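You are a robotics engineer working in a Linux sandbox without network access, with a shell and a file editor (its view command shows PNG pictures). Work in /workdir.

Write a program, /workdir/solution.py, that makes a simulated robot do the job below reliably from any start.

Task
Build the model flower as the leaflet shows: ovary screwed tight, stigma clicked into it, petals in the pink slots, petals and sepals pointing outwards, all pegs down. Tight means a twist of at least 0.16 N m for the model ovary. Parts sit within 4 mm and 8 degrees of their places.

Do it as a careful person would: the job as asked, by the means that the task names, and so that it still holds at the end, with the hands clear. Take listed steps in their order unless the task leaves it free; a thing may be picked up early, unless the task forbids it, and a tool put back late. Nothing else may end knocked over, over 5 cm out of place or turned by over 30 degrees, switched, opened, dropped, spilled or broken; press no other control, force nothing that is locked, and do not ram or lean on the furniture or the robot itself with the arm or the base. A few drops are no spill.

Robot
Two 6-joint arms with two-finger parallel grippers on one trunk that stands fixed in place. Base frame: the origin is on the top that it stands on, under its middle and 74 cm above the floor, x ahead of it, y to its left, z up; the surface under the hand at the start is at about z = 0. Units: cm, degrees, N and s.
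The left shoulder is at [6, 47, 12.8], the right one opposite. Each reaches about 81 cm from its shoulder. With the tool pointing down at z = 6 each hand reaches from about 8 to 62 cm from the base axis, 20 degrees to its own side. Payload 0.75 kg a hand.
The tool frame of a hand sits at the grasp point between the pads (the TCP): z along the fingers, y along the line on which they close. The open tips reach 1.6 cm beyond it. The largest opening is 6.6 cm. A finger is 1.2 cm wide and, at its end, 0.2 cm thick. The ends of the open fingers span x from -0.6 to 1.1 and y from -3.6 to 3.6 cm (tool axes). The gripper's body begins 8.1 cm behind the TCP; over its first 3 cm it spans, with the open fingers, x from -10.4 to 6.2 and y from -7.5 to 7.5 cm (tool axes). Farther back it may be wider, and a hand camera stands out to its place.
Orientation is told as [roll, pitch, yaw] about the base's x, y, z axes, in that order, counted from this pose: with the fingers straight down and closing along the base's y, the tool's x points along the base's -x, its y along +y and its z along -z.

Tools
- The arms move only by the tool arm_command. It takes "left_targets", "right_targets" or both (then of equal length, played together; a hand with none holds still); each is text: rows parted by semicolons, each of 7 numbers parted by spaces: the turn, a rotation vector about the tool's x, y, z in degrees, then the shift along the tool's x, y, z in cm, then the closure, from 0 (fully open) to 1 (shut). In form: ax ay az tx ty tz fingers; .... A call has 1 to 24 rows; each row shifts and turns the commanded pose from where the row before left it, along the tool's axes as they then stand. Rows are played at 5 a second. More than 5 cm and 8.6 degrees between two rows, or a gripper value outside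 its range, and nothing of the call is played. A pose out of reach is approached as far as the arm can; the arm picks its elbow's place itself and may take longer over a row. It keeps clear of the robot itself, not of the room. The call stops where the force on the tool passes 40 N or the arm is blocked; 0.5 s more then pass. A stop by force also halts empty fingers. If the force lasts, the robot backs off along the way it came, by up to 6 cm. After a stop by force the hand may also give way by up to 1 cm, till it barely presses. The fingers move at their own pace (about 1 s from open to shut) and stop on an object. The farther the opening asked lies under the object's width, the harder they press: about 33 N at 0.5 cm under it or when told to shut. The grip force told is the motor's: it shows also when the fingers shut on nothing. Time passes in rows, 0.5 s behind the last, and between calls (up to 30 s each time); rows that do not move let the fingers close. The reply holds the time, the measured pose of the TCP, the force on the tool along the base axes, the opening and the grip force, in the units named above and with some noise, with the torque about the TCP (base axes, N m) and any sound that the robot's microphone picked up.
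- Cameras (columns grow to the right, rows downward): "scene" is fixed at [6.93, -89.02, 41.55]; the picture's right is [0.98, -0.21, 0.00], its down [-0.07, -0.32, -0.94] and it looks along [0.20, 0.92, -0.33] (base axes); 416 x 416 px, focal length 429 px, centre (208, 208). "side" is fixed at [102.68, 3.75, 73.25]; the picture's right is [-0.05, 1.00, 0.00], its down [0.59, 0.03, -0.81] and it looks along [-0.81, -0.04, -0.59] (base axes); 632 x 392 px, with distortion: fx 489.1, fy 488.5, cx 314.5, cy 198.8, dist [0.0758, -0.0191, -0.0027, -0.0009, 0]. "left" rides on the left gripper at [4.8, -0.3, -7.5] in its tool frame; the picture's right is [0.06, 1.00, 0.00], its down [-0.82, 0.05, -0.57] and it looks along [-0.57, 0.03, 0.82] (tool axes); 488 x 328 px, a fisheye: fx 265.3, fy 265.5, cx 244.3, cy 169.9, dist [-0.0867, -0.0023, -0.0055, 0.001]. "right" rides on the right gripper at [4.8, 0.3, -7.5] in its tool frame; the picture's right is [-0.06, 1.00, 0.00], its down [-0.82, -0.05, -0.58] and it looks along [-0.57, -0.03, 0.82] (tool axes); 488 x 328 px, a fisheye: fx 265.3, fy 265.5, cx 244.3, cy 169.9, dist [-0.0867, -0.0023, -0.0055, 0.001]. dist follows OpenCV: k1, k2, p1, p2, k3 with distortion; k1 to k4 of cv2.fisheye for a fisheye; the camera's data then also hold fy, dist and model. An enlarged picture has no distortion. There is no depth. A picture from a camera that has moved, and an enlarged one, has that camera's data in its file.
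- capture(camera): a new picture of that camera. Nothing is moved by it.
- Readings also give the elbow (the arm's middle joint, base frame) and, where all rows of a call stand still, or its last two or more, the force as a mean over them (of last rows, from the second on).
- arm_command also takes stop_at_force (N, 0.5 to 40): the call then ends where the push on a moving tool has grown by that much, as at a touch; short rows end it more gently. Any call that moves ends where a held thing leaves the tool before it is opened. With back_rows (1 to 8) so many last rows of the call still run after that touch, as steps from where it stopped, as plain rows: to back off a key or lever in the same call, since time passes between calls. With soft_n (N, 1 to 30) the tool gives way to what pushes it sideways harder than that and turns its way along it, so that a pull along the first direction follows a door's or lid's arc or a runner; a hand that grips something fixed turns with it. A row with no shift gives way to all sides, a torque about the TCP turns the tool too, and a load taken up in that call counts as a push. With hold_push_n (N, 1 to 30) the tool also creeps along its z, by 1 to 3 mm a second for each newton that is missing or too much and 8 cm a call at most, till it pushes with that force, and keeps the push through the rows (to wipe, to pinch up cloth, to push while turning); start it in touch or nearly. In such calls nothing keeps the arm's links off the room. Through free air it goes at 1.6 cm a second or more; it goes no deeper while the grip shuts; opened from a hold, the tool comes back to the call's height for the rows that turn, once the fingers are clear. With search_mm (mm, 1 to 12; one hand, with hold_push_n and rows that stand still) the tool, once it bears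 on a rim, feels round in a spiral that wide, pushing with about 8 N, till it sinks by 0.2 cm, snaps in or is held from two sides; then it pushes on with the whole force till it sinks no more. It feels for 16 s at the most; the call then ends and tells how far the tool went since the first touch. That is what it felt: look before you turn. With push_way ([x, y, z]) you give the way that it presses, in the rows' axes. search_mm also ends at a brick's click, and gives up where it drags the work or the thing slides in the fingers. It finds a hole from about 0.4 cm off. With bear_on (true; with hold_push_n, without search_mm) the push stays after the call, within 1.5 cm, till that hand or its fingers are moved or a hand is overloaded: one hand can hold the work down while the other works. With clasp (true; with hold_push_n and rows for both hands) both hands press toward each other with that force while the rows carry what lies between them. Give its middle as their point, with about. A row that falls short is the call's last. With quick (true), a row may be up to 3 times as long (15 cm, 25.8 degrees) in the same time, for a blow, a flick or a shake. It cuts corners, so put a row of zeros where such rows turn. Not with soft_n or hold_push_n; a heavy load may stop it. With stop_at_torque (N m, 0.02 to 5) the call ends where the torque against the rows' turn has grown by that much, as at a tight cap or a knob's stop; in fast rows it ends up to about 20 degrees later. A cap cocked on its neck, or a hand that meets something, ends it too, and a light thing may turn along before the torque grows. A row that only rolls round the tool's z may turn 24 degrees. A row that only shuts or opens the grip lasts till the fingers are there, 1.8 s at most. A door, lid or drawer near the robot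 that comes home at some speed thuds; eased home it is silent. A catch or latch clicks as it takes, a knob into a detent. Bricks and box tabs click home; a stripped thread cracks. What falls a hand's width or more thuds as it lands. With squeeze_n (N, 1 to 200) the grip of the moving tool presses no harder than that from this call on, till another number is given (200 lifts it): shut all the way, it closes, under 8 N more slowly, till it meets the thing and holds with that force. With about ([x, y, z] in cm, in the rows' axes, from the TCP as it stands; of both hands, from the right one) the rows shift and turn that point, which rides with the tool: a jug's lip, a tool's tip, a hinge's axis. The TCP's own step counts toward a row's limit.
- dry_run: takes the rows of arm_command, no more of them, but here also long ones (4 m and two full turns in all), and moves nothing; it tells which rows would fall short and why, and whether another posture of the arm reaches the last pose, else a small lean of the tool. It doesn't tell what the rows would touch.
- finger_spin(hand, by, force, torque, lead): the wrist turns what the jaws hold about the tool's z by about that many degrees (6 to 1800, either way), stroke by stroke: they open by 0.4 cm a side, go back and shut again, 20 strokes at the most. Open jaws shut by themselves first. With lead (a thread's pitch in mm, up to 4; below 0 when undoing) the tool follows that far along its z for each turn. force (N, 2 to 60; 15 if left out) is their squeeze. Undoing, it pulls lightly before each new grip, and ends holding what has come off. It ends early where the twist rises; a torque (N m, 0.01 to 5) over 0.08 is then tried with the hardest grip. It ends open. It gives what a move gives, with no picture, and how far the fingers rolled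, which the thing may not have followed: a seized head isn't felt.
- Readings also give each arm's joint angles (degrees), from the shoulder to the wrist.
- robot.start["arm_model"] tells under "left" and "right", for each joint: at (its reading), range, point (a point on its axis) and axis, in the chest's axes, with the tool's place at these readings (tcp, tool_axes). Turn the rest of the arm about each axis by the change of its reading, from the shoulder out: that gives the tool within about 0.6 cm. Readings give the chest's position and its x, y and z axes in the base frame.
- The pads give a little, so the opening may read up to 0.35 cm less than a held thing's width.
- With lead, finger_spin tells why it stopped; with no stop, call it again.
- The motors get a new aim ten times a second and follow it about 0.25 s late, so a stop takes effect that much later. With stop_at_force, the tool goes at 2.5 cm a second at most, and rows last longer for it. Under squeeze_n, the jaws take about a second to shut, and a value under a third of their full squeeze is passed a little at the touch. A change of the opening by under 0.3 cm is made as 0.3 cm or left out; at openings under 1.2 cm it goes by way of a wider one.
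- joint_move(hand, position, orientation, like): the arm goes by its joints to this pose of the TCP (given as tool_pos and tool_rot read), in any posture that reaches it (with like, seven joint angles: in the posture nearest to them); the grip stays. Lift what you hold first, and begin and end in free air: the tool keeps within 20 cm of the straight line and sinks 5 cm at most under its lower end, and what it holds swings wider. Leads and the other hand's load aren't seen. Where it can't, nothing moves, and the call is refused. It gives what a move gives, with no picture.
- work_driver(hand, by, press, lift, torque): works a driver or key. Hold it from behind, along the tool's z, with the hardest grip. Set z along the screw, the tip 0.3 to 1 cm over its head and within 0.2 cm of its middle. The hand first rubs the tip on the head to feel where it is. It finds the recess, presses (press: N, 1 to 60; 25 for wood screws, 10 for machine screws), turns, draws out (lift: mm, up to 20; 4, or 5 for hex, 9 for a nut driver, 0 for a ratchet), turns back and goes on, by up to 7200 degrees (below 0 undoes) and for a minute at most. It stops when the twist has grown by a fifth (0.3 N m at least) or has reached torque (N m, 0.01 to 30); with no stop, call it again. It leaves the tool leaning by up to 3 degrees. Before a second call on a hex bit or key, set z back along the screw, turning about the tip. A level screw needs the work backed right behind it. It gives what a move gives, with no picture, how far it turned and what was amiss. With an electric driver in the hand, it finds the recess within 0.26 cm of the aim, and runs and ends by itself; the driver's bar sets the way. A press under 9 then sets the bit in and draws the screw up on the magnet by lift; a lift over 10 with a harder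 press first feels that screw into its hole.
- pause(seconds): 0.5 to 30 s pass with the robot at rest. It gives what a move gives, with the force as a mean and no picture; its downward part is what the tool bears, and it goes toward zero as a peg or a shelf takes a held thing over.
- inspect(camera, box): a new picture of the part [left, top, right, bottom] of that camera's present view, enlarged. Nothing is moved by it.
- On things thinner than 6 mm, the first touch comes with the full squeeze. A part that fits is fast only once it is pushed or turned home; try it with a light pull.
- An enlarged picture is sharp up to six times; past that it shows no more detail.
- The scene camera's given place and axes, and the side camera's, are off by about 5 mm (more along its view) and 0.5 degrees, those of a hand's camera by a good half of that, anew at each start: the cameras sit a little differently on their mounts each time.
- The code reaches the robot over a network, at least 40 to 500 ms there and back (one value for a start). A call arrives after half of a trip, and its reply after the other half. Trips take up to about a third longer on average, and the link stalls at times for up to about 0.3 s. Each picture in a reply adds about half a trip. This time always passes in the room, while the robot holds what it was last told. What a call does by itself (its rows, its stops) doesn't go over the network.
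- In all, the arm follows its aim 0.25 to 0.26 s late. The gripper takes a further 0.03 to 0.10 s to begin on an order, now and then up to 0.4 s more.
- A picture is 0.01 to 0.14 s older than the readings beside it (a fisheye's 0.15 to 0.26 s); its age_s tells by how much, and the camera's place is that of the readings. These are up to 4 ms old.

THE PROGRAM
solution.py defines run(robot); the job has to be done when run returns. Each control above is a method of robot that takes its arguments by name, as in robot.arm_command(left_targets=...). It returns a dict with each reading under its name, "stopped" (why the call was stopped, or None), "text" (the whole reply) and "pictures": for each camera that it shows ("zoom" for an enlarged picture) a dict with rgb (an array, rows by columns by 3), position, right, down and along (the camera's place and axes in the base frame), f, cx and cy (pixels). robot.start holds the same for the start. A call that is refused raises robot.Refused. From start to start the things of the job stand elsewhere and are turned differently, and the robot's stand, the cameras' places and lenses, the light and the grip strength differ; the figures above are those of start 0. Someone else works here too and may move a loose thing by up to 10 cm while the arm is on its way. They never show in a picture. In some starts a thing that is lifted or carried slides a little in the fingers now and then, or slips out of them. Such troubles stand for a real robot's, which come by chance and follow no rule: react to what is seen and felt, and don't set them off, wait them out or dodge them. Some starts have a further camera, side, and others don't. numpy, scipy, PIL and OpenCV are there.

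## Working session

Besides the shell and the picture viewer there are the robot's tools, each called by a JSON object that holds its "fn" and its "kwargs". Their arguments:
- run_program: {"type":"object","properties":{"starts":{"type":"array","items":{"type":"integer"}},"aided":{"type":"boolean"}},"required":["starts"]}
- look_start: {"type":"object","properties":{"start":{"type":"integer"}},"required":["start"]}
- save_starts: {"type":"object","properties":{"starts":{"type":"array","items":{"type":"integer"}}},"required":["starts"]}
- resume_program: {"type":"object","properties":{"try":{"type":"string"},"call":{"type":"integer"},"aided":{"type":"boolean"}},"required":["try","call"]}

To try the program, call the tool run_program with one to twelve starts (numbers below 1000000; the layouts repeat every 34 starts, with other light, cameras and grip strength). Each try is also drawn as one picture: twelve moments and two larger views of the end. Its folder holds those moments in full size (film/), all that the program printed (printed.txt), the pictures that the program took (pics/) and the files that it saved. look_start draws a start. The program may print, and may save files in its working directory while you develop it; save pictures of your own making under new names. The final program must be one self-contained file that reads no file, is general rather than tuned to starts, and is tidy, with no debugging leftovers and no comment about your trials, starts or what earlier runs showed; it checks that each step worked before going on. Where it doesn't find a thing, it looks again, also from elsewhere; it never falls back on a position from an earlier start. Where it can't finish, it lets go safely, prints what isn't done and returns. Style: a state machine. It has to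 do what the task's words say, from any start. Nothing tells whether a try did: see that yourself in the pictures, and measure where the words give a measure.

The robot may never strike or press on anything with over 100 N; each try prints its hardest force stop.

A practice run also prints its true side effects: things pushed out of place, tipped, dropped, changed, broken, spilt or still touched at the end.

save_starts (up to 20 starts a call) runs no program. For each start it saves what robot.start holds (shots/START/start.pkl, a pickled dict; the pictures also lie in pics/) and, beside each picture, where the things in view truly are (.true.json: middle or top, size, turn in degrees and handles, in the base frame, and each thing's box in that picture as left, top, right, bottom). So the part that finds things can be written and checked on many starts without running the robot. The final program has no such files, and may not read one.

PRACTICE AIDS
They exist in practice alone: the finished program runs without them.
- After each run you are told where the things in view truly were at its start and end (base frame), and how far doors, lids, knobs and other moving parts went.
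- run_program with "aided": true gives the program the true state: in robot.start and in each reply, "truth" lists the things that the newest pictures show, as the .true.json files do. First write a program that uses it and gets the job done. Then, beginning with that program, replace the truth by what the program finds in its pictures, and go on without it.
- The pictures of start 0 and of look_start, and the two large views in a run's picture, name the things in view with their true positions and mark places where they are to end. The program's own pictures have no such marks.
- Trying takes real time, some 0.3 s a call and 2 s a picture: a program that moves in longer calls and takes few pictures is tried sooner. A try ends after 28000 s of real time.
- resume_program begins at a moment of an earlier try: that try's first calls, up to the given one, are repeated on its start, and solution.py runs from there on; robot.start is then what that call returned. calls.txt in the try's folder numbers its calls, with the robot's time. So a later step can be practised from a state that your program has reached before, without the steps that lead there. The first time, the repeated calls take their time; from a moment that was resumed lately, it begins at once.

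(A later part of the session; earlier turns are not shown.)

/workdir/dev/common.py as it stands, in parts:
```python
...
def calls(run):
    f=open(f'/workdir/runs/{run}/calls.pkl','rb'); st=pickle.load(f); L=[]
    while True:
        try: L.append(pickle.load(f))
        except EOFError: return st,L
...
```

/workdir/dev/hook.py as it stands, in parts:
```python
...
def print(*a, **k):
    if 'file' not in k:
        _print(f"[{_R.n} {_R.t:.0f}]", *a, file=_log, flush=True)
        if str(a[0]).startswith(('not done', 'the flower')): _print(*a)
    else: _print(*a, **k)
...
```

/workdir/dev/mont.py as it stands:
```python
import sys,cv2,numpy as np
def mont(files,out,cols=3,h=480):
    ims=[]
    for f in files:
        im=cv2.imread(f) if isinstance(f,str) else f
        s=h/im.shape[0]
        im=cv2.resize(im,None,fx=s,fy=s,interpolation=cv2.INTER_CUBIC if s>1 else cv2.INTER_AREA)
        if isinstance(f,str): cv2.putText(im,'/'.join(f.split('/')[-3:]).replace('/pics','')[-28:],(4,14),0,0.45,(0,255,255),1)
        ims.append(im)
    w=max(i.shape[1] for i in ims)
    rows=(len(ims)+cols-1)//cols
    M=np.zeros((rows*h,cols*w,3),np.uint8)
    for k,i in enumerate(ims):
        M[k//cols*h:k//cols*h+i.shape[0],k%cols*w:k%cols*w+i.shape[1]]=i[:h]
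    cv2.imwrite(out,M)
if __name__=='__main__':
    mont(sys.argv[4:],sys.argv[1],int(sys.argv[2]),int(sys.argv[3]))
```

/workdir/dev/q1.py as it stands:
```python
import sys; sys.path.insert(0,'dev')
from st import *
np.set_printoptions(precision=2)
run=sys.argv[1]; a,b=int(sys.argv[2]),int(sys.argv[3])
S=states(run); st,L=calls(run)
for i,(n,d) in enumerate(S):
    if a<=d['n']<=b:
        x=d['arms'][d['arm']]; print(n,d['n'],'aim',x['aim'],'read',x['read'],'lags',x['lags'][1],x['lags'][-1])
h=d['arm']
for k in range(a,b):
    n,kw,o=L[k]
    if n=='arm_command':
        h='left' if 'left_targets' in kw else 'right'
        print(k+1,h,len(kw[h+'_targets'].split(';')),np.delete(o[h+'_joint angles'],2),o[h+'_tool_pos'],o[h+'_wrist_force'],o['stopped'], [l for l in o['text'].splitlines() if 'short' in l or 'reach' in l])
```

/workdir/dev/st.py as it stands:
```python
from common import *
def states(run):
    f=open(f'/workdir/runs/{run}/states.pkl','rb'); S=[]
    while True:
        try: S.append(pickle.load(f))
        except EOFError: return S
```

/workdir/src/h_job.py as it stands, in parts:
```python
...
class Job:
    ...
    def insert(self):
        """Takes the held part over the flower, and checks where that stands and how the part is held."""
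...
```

```bash
cd /workdir; cat > dev/lg.sh <<'E'
#!/bin/bash
# compact log: one line per part
grep -v "trim\|sight_\|opening\|twist\|push \[" /workdir/runs/$1/log.txt | awk '{ if ($3 ~ /^(CHOOSE|CARRY|INSERT|ALIGN|SEAT|VERIFY|SCREW|LAY_DOWN)$/) printf "%s ", substr($3,1,2); else if ($3=="FETCH"||$3 ~ /^[A-Z_]+$/) printf "\n%s ", $0; else { $1="";$2=""; printf "{%s} ", $0 } } END {print ""}' | cut -c1-${2:-330}
E
chmod +x dev/lg.sh; dev/lg.sh 021_start2; dev/lg.sh 021_start9
```

```text
[0 0] CALIBRATE {  cal [28.01 0.99 11.2 0. 0. 65.48] [ 0.05 -0.32 0.41 -0.14 0.19 1.4 ] [-1.06 0.19 -0.03 0.76 2.79 -6.02]} 
[30 46] SURVEY {  cpu 16.31} {  missing {} boards 2 leaflet True} CH 
[51 80] FETCH ovary [42.6 21.   4. ] [ 1.  0. -0.] left 0/45 5.87 RELAY CH 
[54 98] FETCH ovary [42.7 21.1  3.7] [ 1. -0. -0.] left 0/55 6.88 RELAY CA LA CH 
[66 119] FETCH ovary [ 8.1 14.1  2.2] [0. 0. 1.] left 0/0 0.0  CA IN AL SE {  ovary seated 0.34} SC SC SC SC SC 
[105 214] STOPPED stopped in row 5 (left hand): the torque grew by the amount asked; the commanded pose is now the measured one 
[105 214] TIGHTEN CH 
[119 231] FETCH sepal [ 17.3 -28.7   0.9] [-0.3 -0.   0.9] right 0/10 0.19  CA IN AL SE {  sepal seated 0.08} VE CH 
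[137 260] FETCH sepal [ 45.  -41.5   1.5] [0.2 1.  0.1] right -90/50 3.35  CH 
[139 265] FETCH sepal [ 44.8 -41.7   1.5] [0.2 1.  0. ] right -90/60 5.17  CA IN 
[150 280] GIVE_BACK LA CH 
[155 291] FETCH sepal [ 26.6 -23.7   2. ] [-0.1  0.   1. ] right -180/0 0.01  CA IN AL SE {  sepal seated -0.03} VE CH 
[177 320] FETCH sepal [ 26.  -33.7   2. ] [-0.1 -0.   1. ] right 0/0 0.0  CA IN AL SE {  sepal seated 0.01} VE CH 
[193 344] FETCH sepal [ 26.7 -18.7   1.9] [-0.1  0.1  1. ] right 0/0 0.01  CA IN AL SE {  sepal seated 0.01} VE CH 
[209 368] FETCH sepal [ 13.8 -15.3   1.5] [0.2 1.  0. ] right 90/50 7.15  CH 
[211 372] FETCH sepal [ 14.  -15.3   1.5] [ 0.2  1.  -0. ] right -90/120 14.48 RELAY CA LA CH 
[225 395] FETCH sepal [  9.8 -17.3   1.5] [ 0.2  1.  -0. ] right 90/40 6.45  CA IN AL SE {  sepal seated 0.0} VE CH 
[245 423] FETCH petal [27.3 28.4  2.8] [-0.1  0.   1. ] left 0/10 0.09  CA IN AL SE {  petal seated 0.1} VE CH 
[262 452] FETCH petal [27.2 19.8  2.8] [-0.1 -0.   1. ] left -180/0 0.01  CA IN AL SE {  petal seated 0.12} VE CH 
[288 486] FETCH petal [38.3 28.4  2.8] [-0. -0.  1.] left 0/0 0.0  CA IN AL SE {  petal seated 0.22} VE CH 
[306 513] FETCH petal [27.3 37.   2.8] [-0. -0.  1.] left 0/0 0.0  CA IN AL SE {  petal seated 0.1} VE CH 
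[322 538] FETCH petal [38.3 37.   2.8] [-0. -0.  1.] left 0/0 0.0  CA IN AL SE {  petal seated 0.11} VE CH 
[339 563] FETCH stigma [ 10.2 -34.5   0.8] [ 1. -0.  0.] right 0/50 2.21  {  interrupted: row 1 steps farther than a row can; nothing moved} 
[352 583] RECOVER CH 
[354 586] FETCH stigma [ 10.1 -34.4   0.8] [1. 0. 0.] right 0/50 3.21  
[360 592] STOPPED stopped in row 3 (right hand): the force on the tool passed its limit at 47 N (the readings are from after the stop) (hand on the robot's body); the commanded pose is now the measured one {  interrupted: stopped in row 3 (right hand): the force on the tool passed its limit at 47 N (the readings are from after t
[360 592] RECOVER CH 
[363 596] FETCH stigma [ 10.1 -34.3   0.8] [1. 0. 0.] right 0/50 3.21  {  interrupted: row 1 steps farther than a row can; nothing moved} 
[375 613] RECOVER CH 
[377 616] FETCH stigma [ 10.3 -33.4   0.8] [1. 0. 0.] right 0/50 4.12  {  interrupted: row 1 steps farther than a row can; nothing moved} 
[380 617] RECOVER {  interrupted: row 1 steps farther than a row can; nothing moved} 
[382 619] RECOVER 
[384 621] STOPPED stopped in row 2 (right hand): the force on the tool passed its limit at 47 N (the readings are from after the stop); the commanded pose is now the measured one {  interrupted: stopped in row 2 (right hand): the force on the tool passed its limit at 47 N (the readings are from after the stop); the commanded pos
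[384 621] RECOVER CH 
[387 625] FETCH stigma [ 10.3 -33.4   0.8] [1. 0. 0.] right 0/50 4.11  {  interrupted: row 1 steps farther than a row can; nothing moved} 
[399 638] RECOVER CH 
[401 640] FETCH stigma [ 10.3 -33.4   0.8] [ 1. -0.  0.] right 0/50 5.12  
[403 642] SURVEY {  missing {} boards 2 leaflet True} CH 
[414 658] FETCH stigma [  9.6 -35.6   0.8] [1. 0. 0.] right 0/50 2.25  {  interrupted: row 1 steps farther than a row can; nothing moved} 
[426 678] RECOVER {  interrupted: row 1 steps farther than a row can; nothing moved} 
[428 680] RECOVER 
[430 682] STOPPED stopped in row 3 (right hand): the force on the tool passed its limit at 46 N (the readings are from after the stop); the commanded pose is now the measured one {  interrupted: stopped in row 3 (right hand): the force on the tool passed its limit at 46 N (the readings are from after the stop); the commanded pos
[430 682] RECOVER {  interrupted: it found no way there; nothing moved} 
[432 683] RECOVER {  interrupted: it found no way there; nothing moved} 
[434 685] RECOVER {  interrupted: it found no way there; nothing moved} 
[436 686] RECOVER {  interrupted: it found no way there; nothing moved} 
[438 687] RECOVER {  interrupted: it found no way there; nothing moved} 
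[440 688] RECOVER {  interrupted: it found no way there; nothing moved} 
[442 689] RECOVER {  interrupted: it found no way there; nothing moved} 
[444 690] RECOVER {  interrupted: it found no way there; nothing moved} 
[446 691] RECOVER {  interrupted: it found no way there; nothing moved} 
[448 692] RECOVER {  interrupted: it found no way there; nothing moved} 
[450 694] RECOVER {  interrupted: it found no way there; nothing moved} 
[452 695] RECOVER {  interrupted: it found no way there; nothing moved} 
[454 696] RECOVER {  interrupted: it found no way there; nothing moved} 
[456 697] RECOVER {  interrupted: it found no way there; nothing moved} 
[458 698] RECOVER {  interrupted: it found no way there; nothing moved} 
[460 699] RECOVER {  interrupted: it found no way there; nothing moved} 
[462 700] RECOVER {  interrupted: it found no way there; nothing moved} 
[464 701] RECOVER {  interrupted: it found no way there; nothing moved} 
[466 703] RECOVER {  interrupted: it found no way there; nothing moved} 
[468 704] RECOVER {  interrupted: it found no way there; nothing moved} 
[470 705] RECOVER {  interrupted: it found no way there; nothing moved} 
[472 706] FINISH {  interrupted: it found no way there; nothing moved} {  not done: 1 stigma not fitted, 5 stamen not fitted, stigma not clicked in} {  fitted Counter({'sepal': 5, 'petal': 5, 'ovary': 1}) loose [('stamen', array([ 42.3, -19.3, 4.8])), ('stamen', array([ 41.4, -39.4, 4.8])), ('stamen', array([ 41.9, -29.5, 4.8]))
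[473 706] END 

[0 0] CALIBRATE {  cal [35.84 -2.54 11.2 0. 0. 9.19] [-1.8 0.04 0.14 2.61 1.56 0.88] [-1.02 -0.38 0.31 2.62 -0.91 1.89]} 
[30 48] SURVEY {  cpu 18.67} {  missing {} boards 2 leaflet True} CH 
[51 85] FETCH ovary [44.4 16.9  2.4] [ 1.   0.  -0.1] left 0/90 11.99 RELAY CH 
[54 105] SURVEY {  missing {} boards 2 leaflet True} CH 
[64 119] FETCH ovary [44.5 16.9  1.8] [ 1.   0.  -0.3] left 0/90 14.54 RELAY CH 
[66 128] SURVEY {  missing {} boards 2 leaflet True} CH 
[76 142] FETCH ovary [44.5 16.8  1.9] [ 0.9  0.  -0.3] left 0/110 13.38 RELAY CH 
[78 147] SURVEY {  missing {} boards 2 leaflet True} CH 
[86 158] SURVEY {  missing {} boards 2 leaflet True} CH 
[96 176] FETCH ovary [44.5 16.8  2.1] [ 1.   0.  -0.1] left 0/90 13.07 RELAY CH 
[98 184] FETCH sepal [ 17.2 -30.2   0.9] [-0.3 -0.   0.9] right 0/20 0.21  CA IN AL SE {  sepal seated 0.17} VE CH 
[115 212] FETCH sepal [ 26.4 -21.4   2. ] [-0.1  0.   1. ] right 0/10 0.12  CA IN AL SE {  sepal seated 0.1} VE CH 
[131 236] FETCH sepal [ 26.4 -31.3   2. ] [-0.1  0.   1. ] right 0/0 0.0  CA IN AL SE {  sepal seated 0.08} VE CH 
[147 259] FETCH sepal [ 26.4 -41.3   2. ] [-0.   0.1  1. ] right 0/0 0.01  CA IN AL SE {  sepal seated 0.12} VE CH 
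[165 286] FETCH sepal [ 26.4 -26.3   2. ] [-0.  -0.1  1. ] right -180/0 0.01  CA IN AL SE {  sepal seated -0.01} VE CH 
[181 310] FETCH petal [24.7 29.2  2.8] [-0.1  0.   1. ] left -180/30 1.02  CA IN {  interrupted: the stand is not to be seen} {  cpu 8.09} 
[223 383] RECOVER CA IN AL {  interrupted: row 1 steps farther than a row can; nothing moved} 
[257 481] RECOVER CA IN AL IN 
[283 521] GIVE_BACK LA CH 
[289 532] FETCH petal [35.3 38.5  2.8] [-0.1 -0.   1. ] left 0/10 1.15  
[295 542] STOPPED stopped in row 3 (left hand): the force on the tool passed its limit at 50 N (the readings are from after the stop); the commanded pose is now the measured one {  interrupted: stopped in row 3 (left hand): the force on the tool passed its limit at 50 N (the readings are from after the stop); the commanded pose 
[295 542] RECOVER CH 
[298 546] FETCH petal [35.  38.6  2.8] [-0.1  0.   1. ] left 0/10 1.14  {  interrupted: row 1 steps farther than a row can; nothing moved} 
[306 556] RECOVER {  interrupted: row 1 steps farther than a row can; nothing moved} 
[308 557] RECOVER CH 
[310 560] FETCH petal [35.1 38.6  2.8] [-0.1 -0.   1. ] left 0/10 1.15  {  interrupted: row 1 steps farther than a row can; nothing moved} 
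[313 562] RECOVER CH 
[315 566] FETCH petal [35.  38.6  2.8] [-0.1 -0.   1. ] left 0/10 1.14  {  interrupted: row 1 steps farther than a row can; nothing moved} 
[327 582] RECOVER 
[329 584] STOPPED stopped in row 2 (left hand): the force on the tool passed its limit at 52 N (the readings are from after the stop); the commanded pose is now the measured one {  interrupted: stopped in row 2 (left hand): the force on the tool passed its limit at 52 N (the readings are from after the stop); the commanded pose 
[329 584] RECOVER CH 
[332 589] FETCH petal [35.1 38.7  2.8] [-0.1 -0.   1. ] left 0/10 2.14  CA IN AL SE {  petal seated 1.42} AL SE {  petal seated 1.38} AL IN 
[413 688] GIVE_BACK LA CH 
[418 700] FETCH petal [35.8 30.   2.8] [-0.1 -0.   1. ] left 0/10 0.23  CA IN AL SE {  petal seated 0.16} VE CH 
[446 736] FETCH petal [22.  40.2  1.4] [-0.3 -0.1  1. ] left 0/30 1.16  CH 
[448 739] FETCH petal [20.5 41.   1.3] [-0.3  0.1  0.9] left 0/30 0.83  CA IN AL SE {  petal seated 1.4} AL SE {  petal seated 0.14} VE CH 
[495 797] FETCH petal [27.3 17.   1.4] [-0.3 -0.1  0.9] left -180/0 0.24  CH 
[497 801] FETCH petal [15.6 -0.8  0.3] [-0.5  0.   0.9] right 0/60 7.6 RELAY 
[500 808] SURVEY {  missing {} boards 2 leaflet True} CH 
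[511 824] FETCH petal [16.4  1.5  0.7] [-0.5  0.2  0.8] left -180/20 5.56  CH 
[514 833] SURVEY {  cpu 4.68} {  missing {} boards 2 leaflet True} CH 
[525 850] FETCH petal [34.5 39.2  2.4] [-0.5 -0.   0.9] left 0/30 0.54  CA IN AL SE {  petal seated 1.51} AL SE {  petal seated 0.16} VE CH 
[548 888] FETCH petal [25.9 17.7  1.3] [-0.3 -0.1  0.9] left -180/30 2.04  CA IN AL SE {  petal seated 0.03} VE CH 
[576 935] FETCH petal [15.8  1.3  0.5] [-0.5  0.2  0.8] left -180/20 5.44  CH 
[578 939] SURVEY {  missing {} boards 2 leaflet True} CH 
[589 955] SURVEY {  missing {} boards 2 leaflet True} CH 
[599 972] SURVEY {  missing {} boards 2 leaflet True} CH 
[607 984] FETCH stigma [  7.3 -28.1   0.9] [1.  0.  0.1] right 0/105 7.4 RELAY CA LA CH 
[620 1011] FETCH stigma [  8.7 -22.1   1. ] [ 1.  0. -0.] right 0/50 2.22  CA IN AL SE {  stigma seated -0.2} VE 
[639 1038] INSPECT {  fitted Counter({'sepal': 5, 'petal': 4, 'stigma': 1}) loose [('stamen', array([ 41.9, -36.4, 4.8])), ('stamen', array([ 42. , -21.3, 4.8])), ('stamen', array([ 41.9, -41.3, 4.8])), ('stamen', array([ 42. , -26.4, 4.8])), ('stamen', array([ 42. , -31.4, 4.8])), ('ovary', array([45.7, 16.7, 1.8])), ('petal', 
[650 1056] PRESS 
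[658 1071] INSPECT {  fitted Counter({'sepal': 5, 'petal': 4, 'stigma': 1}) loose [('stamen', array([ 41.9, -36.4, 4.8])), ('stamen', array([ 42. , -21.3, 4.8])), ('stamen', array([ 41.9, -41.3, 4.8])), ('stamen', array([ 42. , -26.4, 4.8])), ('stamen', array([ 42. , -31.4, 4.8])), ('ovary', array([45.7, 16.7, 1.8])), ('petal', 
[669 1088] PRESS 
[680 1106] INSPECT {  fitted Counter({'sepal': 5, 'petal': 4, 'stigma': 1}) loose [('stamen', array([ 41.9, -36.4, 4.8])), ('stamen', array([ 42. , -21.3, 4.8])), ('stamen', array([ 41.9, -41.3, 4.8])), ('stamen', array([ 42. , -26.4, 4.8])), ('stamen', array([ 42. , -31.4, 4.8])), ('ovary', array([45.7, 16.7, 1.8])), ('petal', 
[691 1122] PRESS 
[701 1139] INSPECT {  fitted Counter({'sepal': 5, 'petal': 4, 'stigma': 1}) loose [('stamen', array([ 41.9, -36.4, 4.8])), ('stamen', array([ 42. , -21.3, 4.8])), ('stamen', array([ 41.9, -41.3, 4.8])), ('stamen', array([ 42. , -26.4, 4.8])), ('stamen', array([ 42. , -31.4, 4.8])), ('ovary', array([45.7, 16.7, 1.8])), ('petal', 
[712 1155] PRESS 
[723 1173] INSPECT {  fitted Counter({'sepal': 5, 'petal': 4, 'stigma': 1}) loose [('stamen', array([ 41.9, -36.4, 4.8])), ('stamen', array([ 42. , -21.3, 4.8])), ('stamen', array([ 41.9, -41.3, 4.8])), ('stamen', array([ 42. , -26.4, 4.8])), ('stamen', array([ 42. , -31.4, 4.8])), ('ovary', array([45.7, 16.7, 1.8])), ('petal', 
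[734 1189] FETCH stamen [ 41.9 -41.3   4.8] [0. 0. 1.] right 0/20 1.86  CA IN AL SE {  stamen seated -0.06} VE CH 
[756 1223] FETCH stamen [ 42.  -31.4   4.8] [0. 0. 1.] right 0/10 0.49  CA IN AL SE {  stamen seated 0.05} VE CH 
[799 1277] FETCH stamen [ 42.  -21.3   4.8] [ 0. -0.  1.] right 0/10 0.09  CA IN AL SE {  stamen seated 1.67} AL SE {  stamen seated 0.15} VE CH 
[825 1317] FETCH stamen [ 41.9 -36.4   4.8] [0. 0. 1.] right 0/10 0.08  CA IN AL SE {  stamen seated -0.09} VE CH 
[848 1350] FETCH stamen [ 42.  -26.4   4.8] [-0. -0.  1.] right 0/10 0.08  CA IN AL SE {  stamen seated -0.01} VE CH 
[876 1385] INSPECT {  fitted Counter({'sepal': 5, 'stamen': 5, 'petal': 4, 'stigma': 1}) loose [('ovary', array([45.7, 16.7, 1.8])), ('petal', array([15.7, 1.2, 0.6]))]} CH 
[887 1403] FINISH {  not done: 1 ovary not fitted, 1 petal not fitted, ovary not tight, stigma not clicked in} {  fitted Counter({'sepal': 5, 'stamen': 5, 'petal': 4, 'stigma': 1}) loose [('ovary', array([45.7, 16.7, 1.8])), ('petal', array([15.7, 1.2, 0.6]))]} 
[888 1409] END 
```

View /workdir/runs/021_start2/film.png

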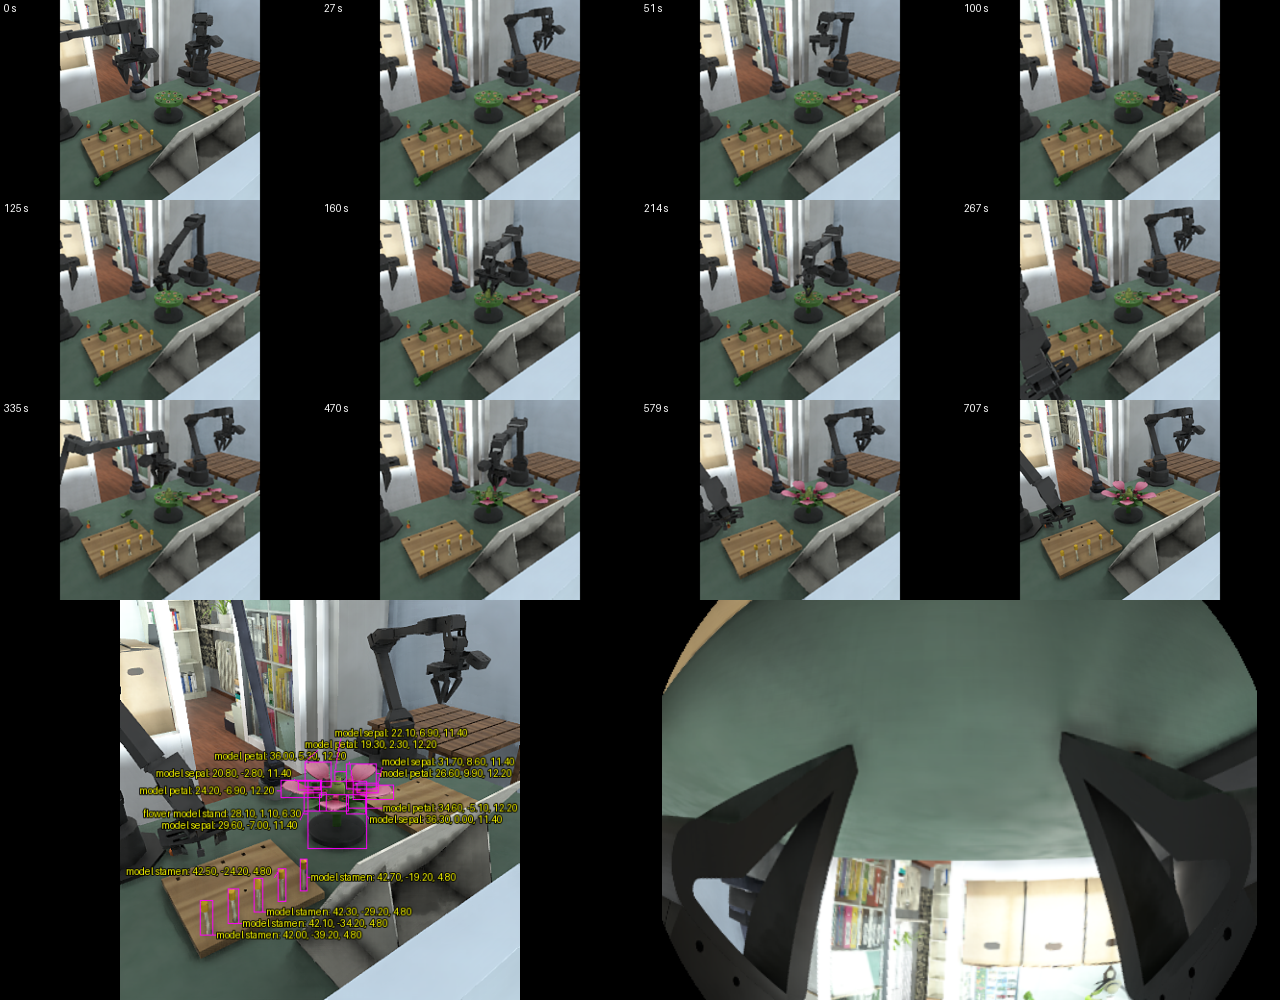

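```bash
cd /workdir && awk '/^\[339 563\] FETCH/{f=1} f{print; n++} n>22{exit}' runs/021_start2/log.txt | cut -c1-220; python3 dev/q1.py 021_start2 339 361 | cut -c1-200
```

```text
[339 563] FETCH stigma [ 10.2 -34.5   0.8] [ 1. -0.  0.] right 0/50 2.21 
[342 570]     sight_part pic 96 q 0.95 seen 1.00 n1 [-0.15 -0.09 -0.12 -0.04 -0.04  0.66]
[345 574]     trim 2 False [-1.88  0.5  -2.28 -0.35  0.3  -0.46] -> [-1.5   0.67 -2.02  0.08 -0.34 -0.42]
[349 581]     trim 3 False [-2.44  0.86 -3.28  0.11 -0.68 -0.63] -> [-2.3   0.89 -3.2   0.17 -0.93 -0.65]
[352 583] interrupted: row 1 steps farther than a row can; nothing moved
[352 583]     opening 2.5
[352 583] RECOVER
[354 586] CHOOSE
[354 586] FETCH stigma [ 10.1 -34.4   0.8] [1. 0. 0.] right 0/50 3.21 
[356 587]     sight_part pic 97 q 0.89 seen 1.00 n1 [-0.15 -0.03 -0.03 -0.02 -0.03 -0.72]
[359 591]     trim 2 False [ 1.2  -0.97  1.62 -0.97 -1.68  0.11] -> [ 0.3  -0.43  0.88 -0.96  0.98  1.57]
[360 592] STOPPED stopped in row 3 (right hand): the force on the tool passed its limit at 47 N (the readings are from after the stop) (hand on the robot's body); the commanded pose is now the measured one
[360 592] interrupted: stopped in row 3 (right hand): the force on the tool passed its limit at 47 N (the readings are from after the stop) (hand on the robot's body); the commanded pose is now the measured one
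[360 592]     opening 2.91
[360 592] RECOVER
[363 596] CHOOSE
[363 596] FETCH stigma [ 10.1 -34.3   0.8] [1. 0. 0.] right 0/50 3.21 
[365 598]     sight_part pic 98 q 0.93 seen 1.00 n2 [-0.15 -0.88 -0.07  1.36  0.05  0.02]
[368 603]     trim 2 False [-1.66  1.77 -2.22  0.09 -1.25  0.53] -> [-1.41  1.88 -2.07  0.42 -1.51  0.73]
[372 611]     trim 3 False [-2.69  2.68 -3.67 -0.12 -1.95  0.64] -> [-2.6   2.69 -3.63 -0.08 -2.07  0.59]
[375 613] interrupted: row 1 steps farther than a row can; nothing moved
[375 613]     opening 2.5
[375 613] RECOVER
choose 339 aim [57.58 33.94 46.44  1.88 98.98 85.07] read [57.77 34.39 47.69  1.85 98.7  84.63] lags [ 0.14 -0.16 -0.06 -0.13  0.02 -0.09] [-0.03 -0.06  0.22 -0.16  0.01 -0.02]
fetch 339 aim [57.58 33.94 46.44  1.88 98.98 85.07] read [57.77 34.39 47.69  1.85 98.7  84.63] lags [ 0.14 -0.16 -0.06 -0.13  0.02 -0.09] [-0.03 -0.06  0.22 -0.16  0.01 -0.02]
recover 352 aim [  15.77   -8.4   136.45   18.98   82.69 -149.8 ] read [  19.77   -6.26  145.26   21.71   72.5  -150.43] lags [-2.19 -2.22 -1.82 -2.33  0.51  0.4 ] [-0.52 -0.89 -0.26 -0.51  1.94  1.47
choose 354 aim [  21.14  -13.39  141.31   21.4    81.73 -146.61] read [  19.8    -6.31  145.31   21.73   72.49 -150.41] lags [-2.19 -2.22 -1.82 -2.33  0.51  0.4 ] [-0.52 -0.89 -0.26 -0.51  1.94  1.47]
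fetch 354 aim [  21.14  -13.39  141.31   21.4    81.73 -146.61] read [  19.8    -6.31  145.31   21.73   72.49 -150.41] lags [-2.19 -2.22 -1.82 -2.33  0.51  0.4 ] [-0.52 -0.89 -0.26 -0.51  1.94  1.47]
recover 360 aim [  23.43   -2.52  150.84   28.23   60.98 -153.12] read [  22.79   -2.86  150.84   27.52   61.49 -152.67] lags [-1.67 -1.7  -1.38 -1.81 -0.41 -0.35] [0.4  0.03 0.38 0.41 1.42 1.26]
340 left 9 [ 10.  -32.9 111.7   0.1 100.7   8.6] [24.04, 43.8, 27.1] [2.0, -1.0, 2.1] None []
341 right 13 [  18.9   -7.4  143.7   20.9   74.  -149.9] [16.65, -36.13, 5.27] [0.4, -0.2, 2.0] None []
343 right 5 [  18.9   -7.4  144.    21.2   73.8 -150.2] [16.52, -36.04, 5.22] [0.6, 0.0, 2.6] None ["right hand out of reach, approached as far as the arm can: row 1 (row 1: the arm would meet the rob
344 right 4 [  18.9   -7.4  144.3   21.1   73.7 -149.9] [16.34, -36.2, 5.09] [1.3, -0.1, 0.0] None []
345 right 4 [  19.1   -7.1  144.6   21.1   73.4 -150. ] [16.15, -36.21, 4.94] [-0.7, -0.5, 1.4] None []
346 right 8 [  19.8   -6.4  144.9   21.5   72.8 -150. ] [15.92, -36.01, 4.63] [0.6, -0.6, 1.7] None ["right hand out of reach, approached as far as the arm can: row 4 (row 4: the arm would meet the ro
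347 right 5 [  19.8   -6.4  145.1   21.5   72.7 -150. ] [15.85, -36.03, 4.58] [1.8, -0.1, 1.6] None []
348 right 5 [  19.8   -6.4  145.1   21.5   72.7 -150. ] [15.82, -36.03, 4.57] [1.7, 0.3, 1.0] None []
349 right 5 [  19.8   -6.4  145.1   21.5   72.7 -150. ] [15.78, -36.04, 4.54] [2.1, -1.3, 0.5] None []
350 right 1 [  19.8   -6.4  145.2   21.6   72.6 -150. ] [15.78, -36.03, 4.52] [2.1, 0.4, 0.4] None []
351 right 1 [  19.8   -6.3  145.2   21.7   72.5 -150.4] [15.78, -35.99, 4.49] [1.8, -0.6, 0.3] None []Traceback (most recent call last):
  File "/workdir/dev/q1.py", line 14, in <module>
    print(k+1,h,len(kw[h+'_targets'].split(';')),np.delete(o[h+'_joint angles'],2),o[h+'_tool_pos'],o[h+'_wrist_force'],o['stopped'], [l for l in o['text'].splitlines() if 'short' in l or 'reach' in l])
                                                           ~^^^^^^^^^^^^^^^^^^^
TypeError: string indices must be integers, not 'str'
```

```bash
cd /workdir && cat > dev/q2.py <<'E'
import sys; sys.path.insert(0,'dev')
from st import *
import re
for run in sys.argv[1:]:
    st,L=calls(run); last=None
    for k,(n,kw,o) in enumerate(L):
        if isinstance(o,dict):
            for l in o.get('text','').splitlines():
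                if 'reach' in l or 'short' in l or 'longer' in l:
                    h='left' if 'left_targets' in kw else 'right'
                    print(run,k+1,np.delete(o[h+'_joint angles'],2),o[h+'_tool_pos'],l[:330])
E
python3 dev/q2.py 021_start2 021_start9 | cut -c1-420 | head -24; python3 - <<'E'
import sys; sys.path.insert(0,'/workdir/dev')
from st import *
st,L=calls('021_start2'); print(L[342][2].keys()); print(L[342][2]['text'][:1500])
E
```

```text
021_start2 343 [  18.9   -7.4  144.    21.2   73.8 -150.2] [16.52, -36.04, 5.22] right hand out of reach, approached as far as the arm can: row 1 (row 1: the arm would meet the robot's body; short by 0.9 cm and 0.0 degrees)
021_start2 346 [  19.8   -6.4  144.9   21.5   72.8 -150. ] [15.92, -36.01, 4.63] right hand out of reach, approached as far as the arm can: row 4 (row 4: the arm would meet the robot's body; short by 0.7 cm and 0.0 degrees)
021_start2 354 [  19.8   -6.3  145.3   21.7   72.5 -150.4] [15.75, -35.99, 4.49] right hand out of reach, approached as far as the arm can: row 1 (row 1: the arm would meet the robot's body; short by 4.7 cm and 1.0 degrees)
021_start2 355 [  19.8   -6.3  145.3   22.3   72.  -150.4] [15.86, -35.75, 4.46] right hand out of reach, approached as far as the arm can: row 1 (row 1: the arm would meet the robot's body; short by 2.9 cm and 2.0 degrees)
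021_start2 366 [  18.5   -6.   143.3   20.7   74.8 -150.4] [16.56, -36.29, 5.13] right hand out of reach, approached as far as the arm can: row 1 (row 1: the arm would meet the robot's body; short by 2.7 cm and 2.0 degrees)
021_start2 369 [  17.    -5.7  143.8   20.1   75.  -151.6] [16.42, -36.87, 4.99] right hand out of reach, approached as far as the arm can: row 4 (row 4: the arm would meet the robot's body; short by 1.1 cm and 0.0 degrees)
021_start2 377 [  17.1   -5.6  144.    20.2   75.  -151.6] [16.28, -36.9, 4.95] right hand out of reach, approached as far as the arm can: row 1 (row 1: the arm would meet the robot's body; short by 5.0 cm and 2.0 degrees)
021_start2 388 [  22.    -5.8  142.2   23.5   73.9 -146.9] [16.72, -34.41, 5.37] right hand out of reach, approached as far as the arm can: row 1 (row 1: the arm would meet the robot's body; short by 1.2 cm and 2.0 degrees)
021_start2 393 [  27.6   -3.   146.8   28.7   63.1 -148.9] [15.18, -32.52, 2.36] right hand out of reach, approached as far as the arm can: row 2 (row 2: the arm would meet the robot's body; short by 0.7 cm and 0.0 degrees)
021_start2 394 [  28.1   -3.   146.8   29.5   62.8 -148.9] [15.14, -32.2, 2.39] right hand out of reach, approached as far as the arm can: row 1 (row 1: the arm would meet the robot's body; short by 0.9 cm and 1.0 degrees)
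021_start2 401 [  29.    -2.2  147.7   29.1   61.8 -148.9] [14.5, -32.5, 1.82] right hand out of reach, approached as far as the arm can: row 1 (row 1: the arm would meet the robot's body; short by 4.9 cm and 2.0 degrees)
021_start2 402 [  29.    -2.2  147.7   29.1   61.7 -148.9] [14.52, -32.48, 1.8] right hand out of reach, approached as far as the arm can: row 1 (row 1: the arm would meet the robot's body; short by 1.6 cm and 1.0 degrees)
021_start2 417 [  34.2   -4.5  147.7   30.3   59.9 -153.3] [13.96, -31.03, 2.18] right hand out of reach, approached as far as the arm can: row 1 (row 1: the arm would meet the robot's body; short by 1.2 cm and 1.0 degrees)
021_start2 420 [  36.7   -4.1  148.4   36.1   54.7 -158.9] [14.13, -28.93, 1.74] right hand out of reach, approached as far as the arm can: row 4 (row 4: the arm would meet the robot's body; short by 0.5 cm and 1.0 degrees)
021_start2 422 [  35.6   -4.8  148.3   32.5   57.1 -154.1] [14.03, -30.18, 1.94] right hand out of reach, approached as far as the arm can: row 4 (row 4: the arm would meet the robot's body; short by 0.3 cm and 1.0 degrees)
021_start9 243 [  65.   -39.2  173.4 -133.6   42.2   64.8] [25.04, 29.16, 15.23] left hand out of reach, approached as far as the arm can: row 20 (row 20: the arm would meet the robot's body; short by 1.6 cm and 2.0 degrees)
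021_start9 244 [  65.   -39.3  173.4 -133.6   42.2   64.8] [25.03, 29.17, 15.21] left hand out of reach, approached as far as the arm can: row 1 (row 1: the arm would meet the robot's body; short by 1.4 cm and 2.0 degrees)
021_start9 245 [  65.   -39.3  173.5 -133.5   42.2   64.8] [25.02, 29.18, 15.19] left hand out of reach, approached as far as the arm can: row 1 (row 1: the arm would meet the robot's body; short by 1.4 cm and 2.0 degrees)
021_start9 248 [174.9 -25.   91.3 -96.6 115.9 -16.9] [-3.76, 28.22, 52.93] left hand out of reach, approached as far as the arm can: row 5 (row 5: joint 1 at its end (1 is at the shoulder); short by 0.5 cm and 0.0 degrees)
021_start9 249 [175.1 -25.   91.3 -96.8 115.9 -16.9] [-3.77, 28.25, 53.0] left hand out of reach, approached as far as the arm can: row 1 (row 1: joint 1 at its end (1 is at the shoulder); short by 0.8 cm and 1.0 degrees)
021_start9 251 [ 138.4  -24.9   99.8 -175.3   23.6   -5.1] [-21.47, 21.7, 62.78] left hand out of reach, approached as far as the arm can: row 1 (row 1: joint 4 at its end (1 is at the shoulder); short by 1.1 cm and 5.0 degrees)
021_start9 253 [ 161.6  -30.8   91.5 -175.1   95.4   -9. ] [2.19, 43.93, 72.67] left hand out of reach, approached as far as the arm can: row 9 (row 9: joint 4 at its end (1 is at the shoulder); short by 1.3 cm and 3.0 degrees)
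021_start9 254 [ 161.6  -30.7   91.2 -175.2   95.6   -9.1] [2.21, 43.98, 72.71] left hand out of reach, approached as far as the arm can: row 1 (row 1: joint 4 at its end (1 is at the shoulder); short by 0.9 cm and 3.0 degrees)
021_start9 255 [ 161.6  -30.6   91.1 -175.2   95.6   -9.2] [2.26, 44.0, 72.73] left hand out of reach, approached as far as the arm can: row 1 (row 1: joint 4 at its end (1 is at the shoulder); short by 0.8 cm and 3.0 degrees)
dict_keys(['stopped', 'text', 't', 'left_tool_pos', 'left_tool_rot', 'left_wrist_force', 'left_torque', 'left_gripper_width', 'left_finger_force', 'left_joint angles', 'left_elbow', 'right_tool_pos', 'right_tool_rot', 'right_wrist_force', 'right_torque', 'right_gripper_width', 'right_finger_force', 'right_joint angles', 'right_elbow', 'right hand out of reach, approached as far as the arm can', "right joints allow a turn about the tool's z of", 'chest position', 'chest axes', 'pictures'])
t: 571.0
left_tool_pos: [24.01, 43.82, 27.05]
left_tool_rot: [-0.1, -0.6, -1.4]
left_wrist_force: [1.9, -0.9, 1.2]
left_torque: [-0.01, 0.01, 0.05]
left_gripper_width: 2.14
left_finger_force: 0.0
left_joint angles: [10.0, -33.0, 0.0, 111.8, 0.1, 100.7, 8.5]
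left_elbow: [-5.2, 49.01, 41.2]
right_tool_pos: [16.52, -36.04, 5.22]
right_tool_rot: [3.0, -35.0, 156.6]
right_wrist_force: [0.6, 0.0, 2.6]
right_torque: [-0.09, 0.03, -0.02]
right_gripper_width: 2.88
right_finger_force: 0.0
right_joint angles: [18.9, -7.4, 0.0, 144.0, 21.2, 73.8, -150.2]
right_elbow: [7.89, -46.31, 43.31]
right hand out of reach, approached as far as the arm can: row 1 (row 1: the arm would meet the robot's body; short by 0.9 cm and 0.0 degrees)
right joints allow a turn about the tool's z of: [320.0, -20.0]
chest position: [0.01, 0.01, 12.8]
chest axes: [[1.0, 0.0, 0.0], [0.0, 1.0, 0.0], [0.0, 0.0, 1.0]]
```

View /workdir/runs/021_start9/film.png

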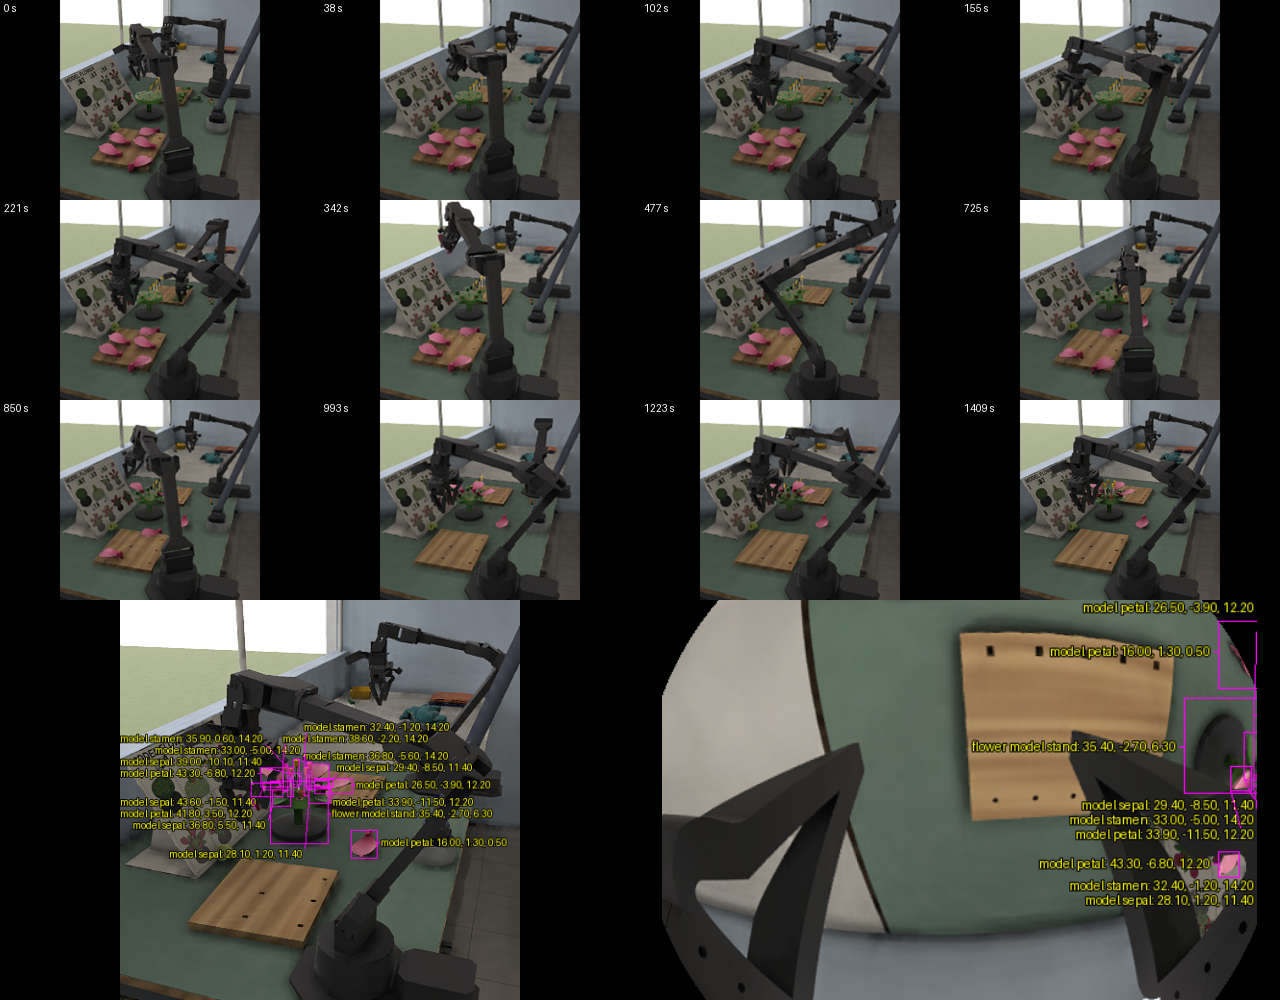

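```bash
cd /workdir && awk '/^\[181 310\] FETCH/{f=1} f{print; n++} n>30{exit}' runs/021_start9/log.txt | cut -c1-160; sed -i "s/    if n=='arm_command':/    if n=='joint_move': print(k+1,'JM',o if isinstance(o,str) else np.delete(o[kw['hand']+'_joint angles'],2))\n    if n=='arm_command' and isinstance(o,dict):/; s/\[l for l in o\['text'\].splitlines() if 'short' in l or 'reach' in l\]/[l[50:130] for l in o['text'].splitlines() if 'short' in l or 'reach' in l]/; s/,'lags',x\['lags'\]\[1\],x\['lags'\]\[-1\]//" dev/q1.py; python3 dev/q1.py 021_start9 186 246 | cut -c1-170
```

```text
[181 310] FETCH petal [24.7 29.2  2.8] [-0.1  0.   1. ] left -180/30 1.02 
[184 317]     sight_part pic 72 q 0.89 seen 1.00 n1 [ 0.08 -0.01 -0.07 -0.87  0.68  0.18]
[185 319]     trim 0 True [-0.18  0.   -0.02  0.2   0.4   0.02] -> [-0.18  0.   -0.02  0.2   0.4   0.02]
[186 321]     trim 0 True [ 0.    0.07 -0.01  0.35  0.24  0.23] -> [ 0.    0.07 -0.01  0.35  0.24  0.23]
[188 324]     opening 1.05
[188 324] CARRY
[189 324]     sight_held pic 73 q 0.93 seen 0.37 n1 [ 0.06  0.01 -0.07 -0.08  1.11 -0.27]
[189 324] INSERT
[191 328]     sight_stand pic 74 q 0.60 seen 0.07 n1 [ 0.18 -0.05 -0.05  0.   -0.03 -0.3 ]
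[202 346]     sight_stand pic 80 q 0.49 seen 0.43 n1 [-0.03 -0.17 -0.01  0.01 -0.06 -0.26]
[213 365]     sight_stand pic 86 q 0.53 seen 0.41 n1 [-0.02 -0.08  0.    0.02 -0.07 -0.09]
[223 383] interrupted: the stand is not to be seen
[223 383]   cpu 8.09
[223 383] RECOVER
[224 387] CARRY
[225 387]     sight_held pic 92 q 0.83 seen 0.37 n1 [-0.    0.   -0.01  0.08 -0.18  0.2 ]
[225 387] INSERT
[227 390]     sight_stand pic 93 q 0.55 seen 0.07 n1 [ 0.25 -0.02 -0.05 -0.   -0.01 -0.31]
[232 397]     sight_stand pic 96 q 0.81 seen 0.22 n1 [ 0.14  0.06  0.02 -0.04 -0.02  0.45]
[232 397]     sight_held pic 96 q 0.80 seen 0.36 n1 [ 0.01  0.01  0.   -0.09  0.12  0.02]
[232 397] ALIGN
[233 397]     sight_held pic 97 q 0.93 seen 0.36 n1 [-0.01  0.    0.   -0.05 -0.04 -0.03]
[233 397]     sight_stand pic 97 q 0.69 seen 0.22 n1 [-0.01  0.    0.01 -0.03 -0.03 -0.02]
[255 481]     trim 22 False [  22.43    0.61  -19.81   -4.48  -35.39 -118.93] -> [ 33.78 -43.14 -61.51 108.91  81.54 -79.68]
[256 481]     sight_held pic 98 q 0.90 seen 0.36 n1 [ 0.   -0.01  0.   -0.   -0.08 -0.05]
[256 481]     sight_stand pic 98 q 0.00 seen 0.00 n1 [0. 0. 0. 0. 0. 0.]
[257 481] interrupted: row 1 steps farther than a row can; nothing moved
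[257 481] RECOVER
[257 481] CARRY
[258 481]     sight_held pic 99 q 0.90 seen 0.37 n1 [ 0.    0.    0.   -0.02  0.04 -0.01]
[258 481] INSERT
carry 188 aim [  34.94    2.77  124.04   17.41   78.52 -153.31] read [  35.05    3.87  124.89   17.5    78.17 -153.67]
insert 189 aim [  34.94    2.77  124.04   17.41   78.52 -153.31] read [  35.05    3.87  124.89   17.5    78.17 -153.67]
recover 223 aim [ 74.12  -0.17  59.66  -2.92 104.27   0.25] read [ 73.7    1.29  59.4   -2.71 104.32  -0.19]
carry 224 aim [ 73.7    7.69  40.11  -2.7  115.93  -0.3 ] read [ 73.73   7.79  41.28  -2.88 115.65  -0.15]
insert 225 aim [ 73.7    7.69  40.11  -2.7  115.93  -0.3 ] read [ 73.73   7.79  41.28  -2.88 115.65  -0.15]
align 232 aim [78.22  4.87 62.59 -7.06 80.01 67.88] read [78.1   6.52 62.4  -6.91 80.52 67.57]
187 left 1 [  35.1    7.8  126.8   18.2   72.6 -155.7] [21.28, 28.98, 3.56] [-0.2, 0.1, 3.5] None []
188 left 6 [  35.1    3.9  124.9   17.5   78.1 -153.7] [21.36, 29.03, 6.44] [-1.0, 0.3, -3.2] None []
190 left 11 [ 44.8  42.7  37.9  29.5  92.5 -91.2] [39.03, 0.37, 18.45] [-6.4, 6.9, -2.1] None []
192 left 10 [ 65.7   8.7  49.8  -3.  107.3   0. ] [23.72, 10.08, 37.86] [1.7, -2.6, 1.4] None []
194 left 9 [77.9  6.7 62.5 -7.1 81.  67.5] [18.31, 1.25, 35.35] [2.8, -6.6, 3.7] None []
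196 left 13 [ 48.9  -2.9  63.7  -0.5 105.1 -69.6] [29.45, 20.39, 38.36] [2.6, -2.4, 1.4] None []
198 left 9 [  48.3    8.9   53.7    1.7   87.  -128.9] [37.02, 11.33, 38.09] [-3.7, 4.2, -5.8] None []
200 left 13 [ 74.2   1.5  59.5  -3.  104.6  -0.1] [17.34, 10.77, 37.84] [2.1, -4.4, 3.3] None []
203 left 5 [ 65.5   8.7  49.8  -2.6 106.6  -0.1] [23.87, 9.93, 37.91] [-2.9, 5.3, -6.5] None []
205 left 9 [77.8  6.5 62.7 -6.7 80.7 67.4] [18.24, 1.21, 35.45] [1.8, -6.0, 3.4] None []
207 left 13 [ 48.7  -3.2  64.3  -0.2 104.7 -70. ] [29.43, 20.39, 38.25] [0.4, -1.7, -1.4] None []
209 left 8 [  48.4    9.    53.5    1.7   87.1 -129.2] [36.94, 11.24, 38.11] [-4.1, 4.1, -5.0] None []
211 left 13 [ 73.9   1.1  59.7  -2.9 104.3  -0.2] [17.42, 10.89, 38.06] [2.4, -5.1, 3.7] None []
214 left 5 [ 65.6   8.8  49.8  -2.9 107.1  -0.2] [23.8, 10.03, 37.84] [-3.3, 4.5, -5.2] None []
216 left 9 [78.   6.3 62.4 -6.8 80.8 67.8] [18.09, 1.25, 35.77] [1.6, -4.2, 2.5] None []
218 left 13 [ 48.7  -2.8  63.7  -0.1 105.  -70. ] [29.47, 20.28, 38.31] [2.3, -2.6, 2.4] None []
220 left 9 [  48.2    8.8   53.7    1.6   87.1 -128.8] [37.0, 11.44, 38.12] [-3.7, 4.8, -5.4] None []
222 left 12 [ 73.7   1.4  59.2  -2.7 104.4  -0.3] [17.54, 10.82, 38.07] [1.7, -4.7, 3.8] None []
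224 left 8 [ 73.7   7.8  41.3  -2.9 115.6  -0.2] [17.49, 10.87, 42.12] [-0.6, 5.1, -7.6] None []
226 left 10 [ 44.9  43.4  36.3  29.3  93.  -90.5] [39.18, 0.16, 18.59] [-6.8, 6.9, -2.1] None []
228 left 10 [ 65.6   8.1  50.6  -2.9 106.6   0. ] [23.7, 10.2, 37.99] [3.1, -5.3, 5.2] None []
230 left 9 [78.   6.6 62.3 -6.8 80.5 67.4] [18.11, 1.07, 35.65] [2.9, -6.5, 3.8] None []
234 left 24 [64.4  1.4 82.6  7.8 58.5 20.3] [24.99, 2.13, 30.14] [1.8, -5.0, 1.6] None []
235 left 24 [ 50.3  -4.4 103.6  22.3  35.6 -27. ] [33.01, 7.57, 25.21] [2.7, -3.3, 1.2] None []
236 left 24 [ 35.9  -9.6 123.6  37.2  13.6 -75.4] [40.38, 18.59, 19.92] [4.4, -2.8, -0.3] None []
237 left 11 [ 29.5 -12.3 133.   38.6   3.3 -91.3] [42.1, 25.71, 17.14] [3.2, -2.1, -0.8] None []
238 left 24 [ 32.6  -7.9 122.8  -5.1  22.1 -55. ] [42.24, 24.6, 16.14] [-2.4, 2.9, -1.6] None []
239 left 24 [ 35.7  -2.6 111.  -52.3  41.6 -15.1] [48.39, 29.45, 21.18] [-3.6, 2.9, -1.0] None []
240 left 24 [  39.2    2.7   99.7 -101.2   60.8   26.3] [53.15, 30.58, 37.33] [-3.0, 2.8, -1.8] None []
241 left 23 [  42.7    7.8   88.5 -148.    79.1   65.9] [46.42, 23.86, 54.52] [-3.6, 3.8, -1.7] None []
242 left 24 [  54.4  -18.1  135.5 -140.9   58.1   65.6] [37.07, 22.01, 36.19] [2.0, -3.7, -0.2] None []
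243 left 24 [  65.   -39.2  173.4 -133.6   42.2   64.8] [25.04, 29.16, 15.23] [2.4, -3.0, -1.2] None ["rm can: row 20 (row 20: the arm would meet the robot's body; short 
244 left 24 [  65.   -39.3  173.4 -133.6   42.2   64.8] [25.03, 29.17, 15.21] [2.1, -2.2, 0.0] None ["rm can: row 1 (row 1: the arm would meet the robot's body; short by 
245 left 14 [  65.   -39.3  173.5 -133.5   42.2   64.8] [25.02, 29.18, 15.19] [1.7, -2.7, -0.9] None ["rm can: row 1 (row 1: the arm would meet the robot's body; short by
246 left 24 [124.2 -38.7 138.2 -86.2  67.1  18.9] [8.24, 17.68, 32.52] [1.5, 0.7, -2.1] None []
```

```bash
cd /workdir/runs/021_start9 && ls o07[3-4]* o080* o096* o097*; python3 ../../dev/mont.py /workdir/view/a.png 3 380 o073_held.jpg o074_stand.jpg o080_stand.jpg o096_stand.jpg o097_stand.jpg o097_held.jpg
```

```text
o073_held.jpg
o074_stand.jpg
o080_stand.jpg
o096_held.jpg
o096_stand.jpg
o097_held.jpg
o097_stand.jpg
```

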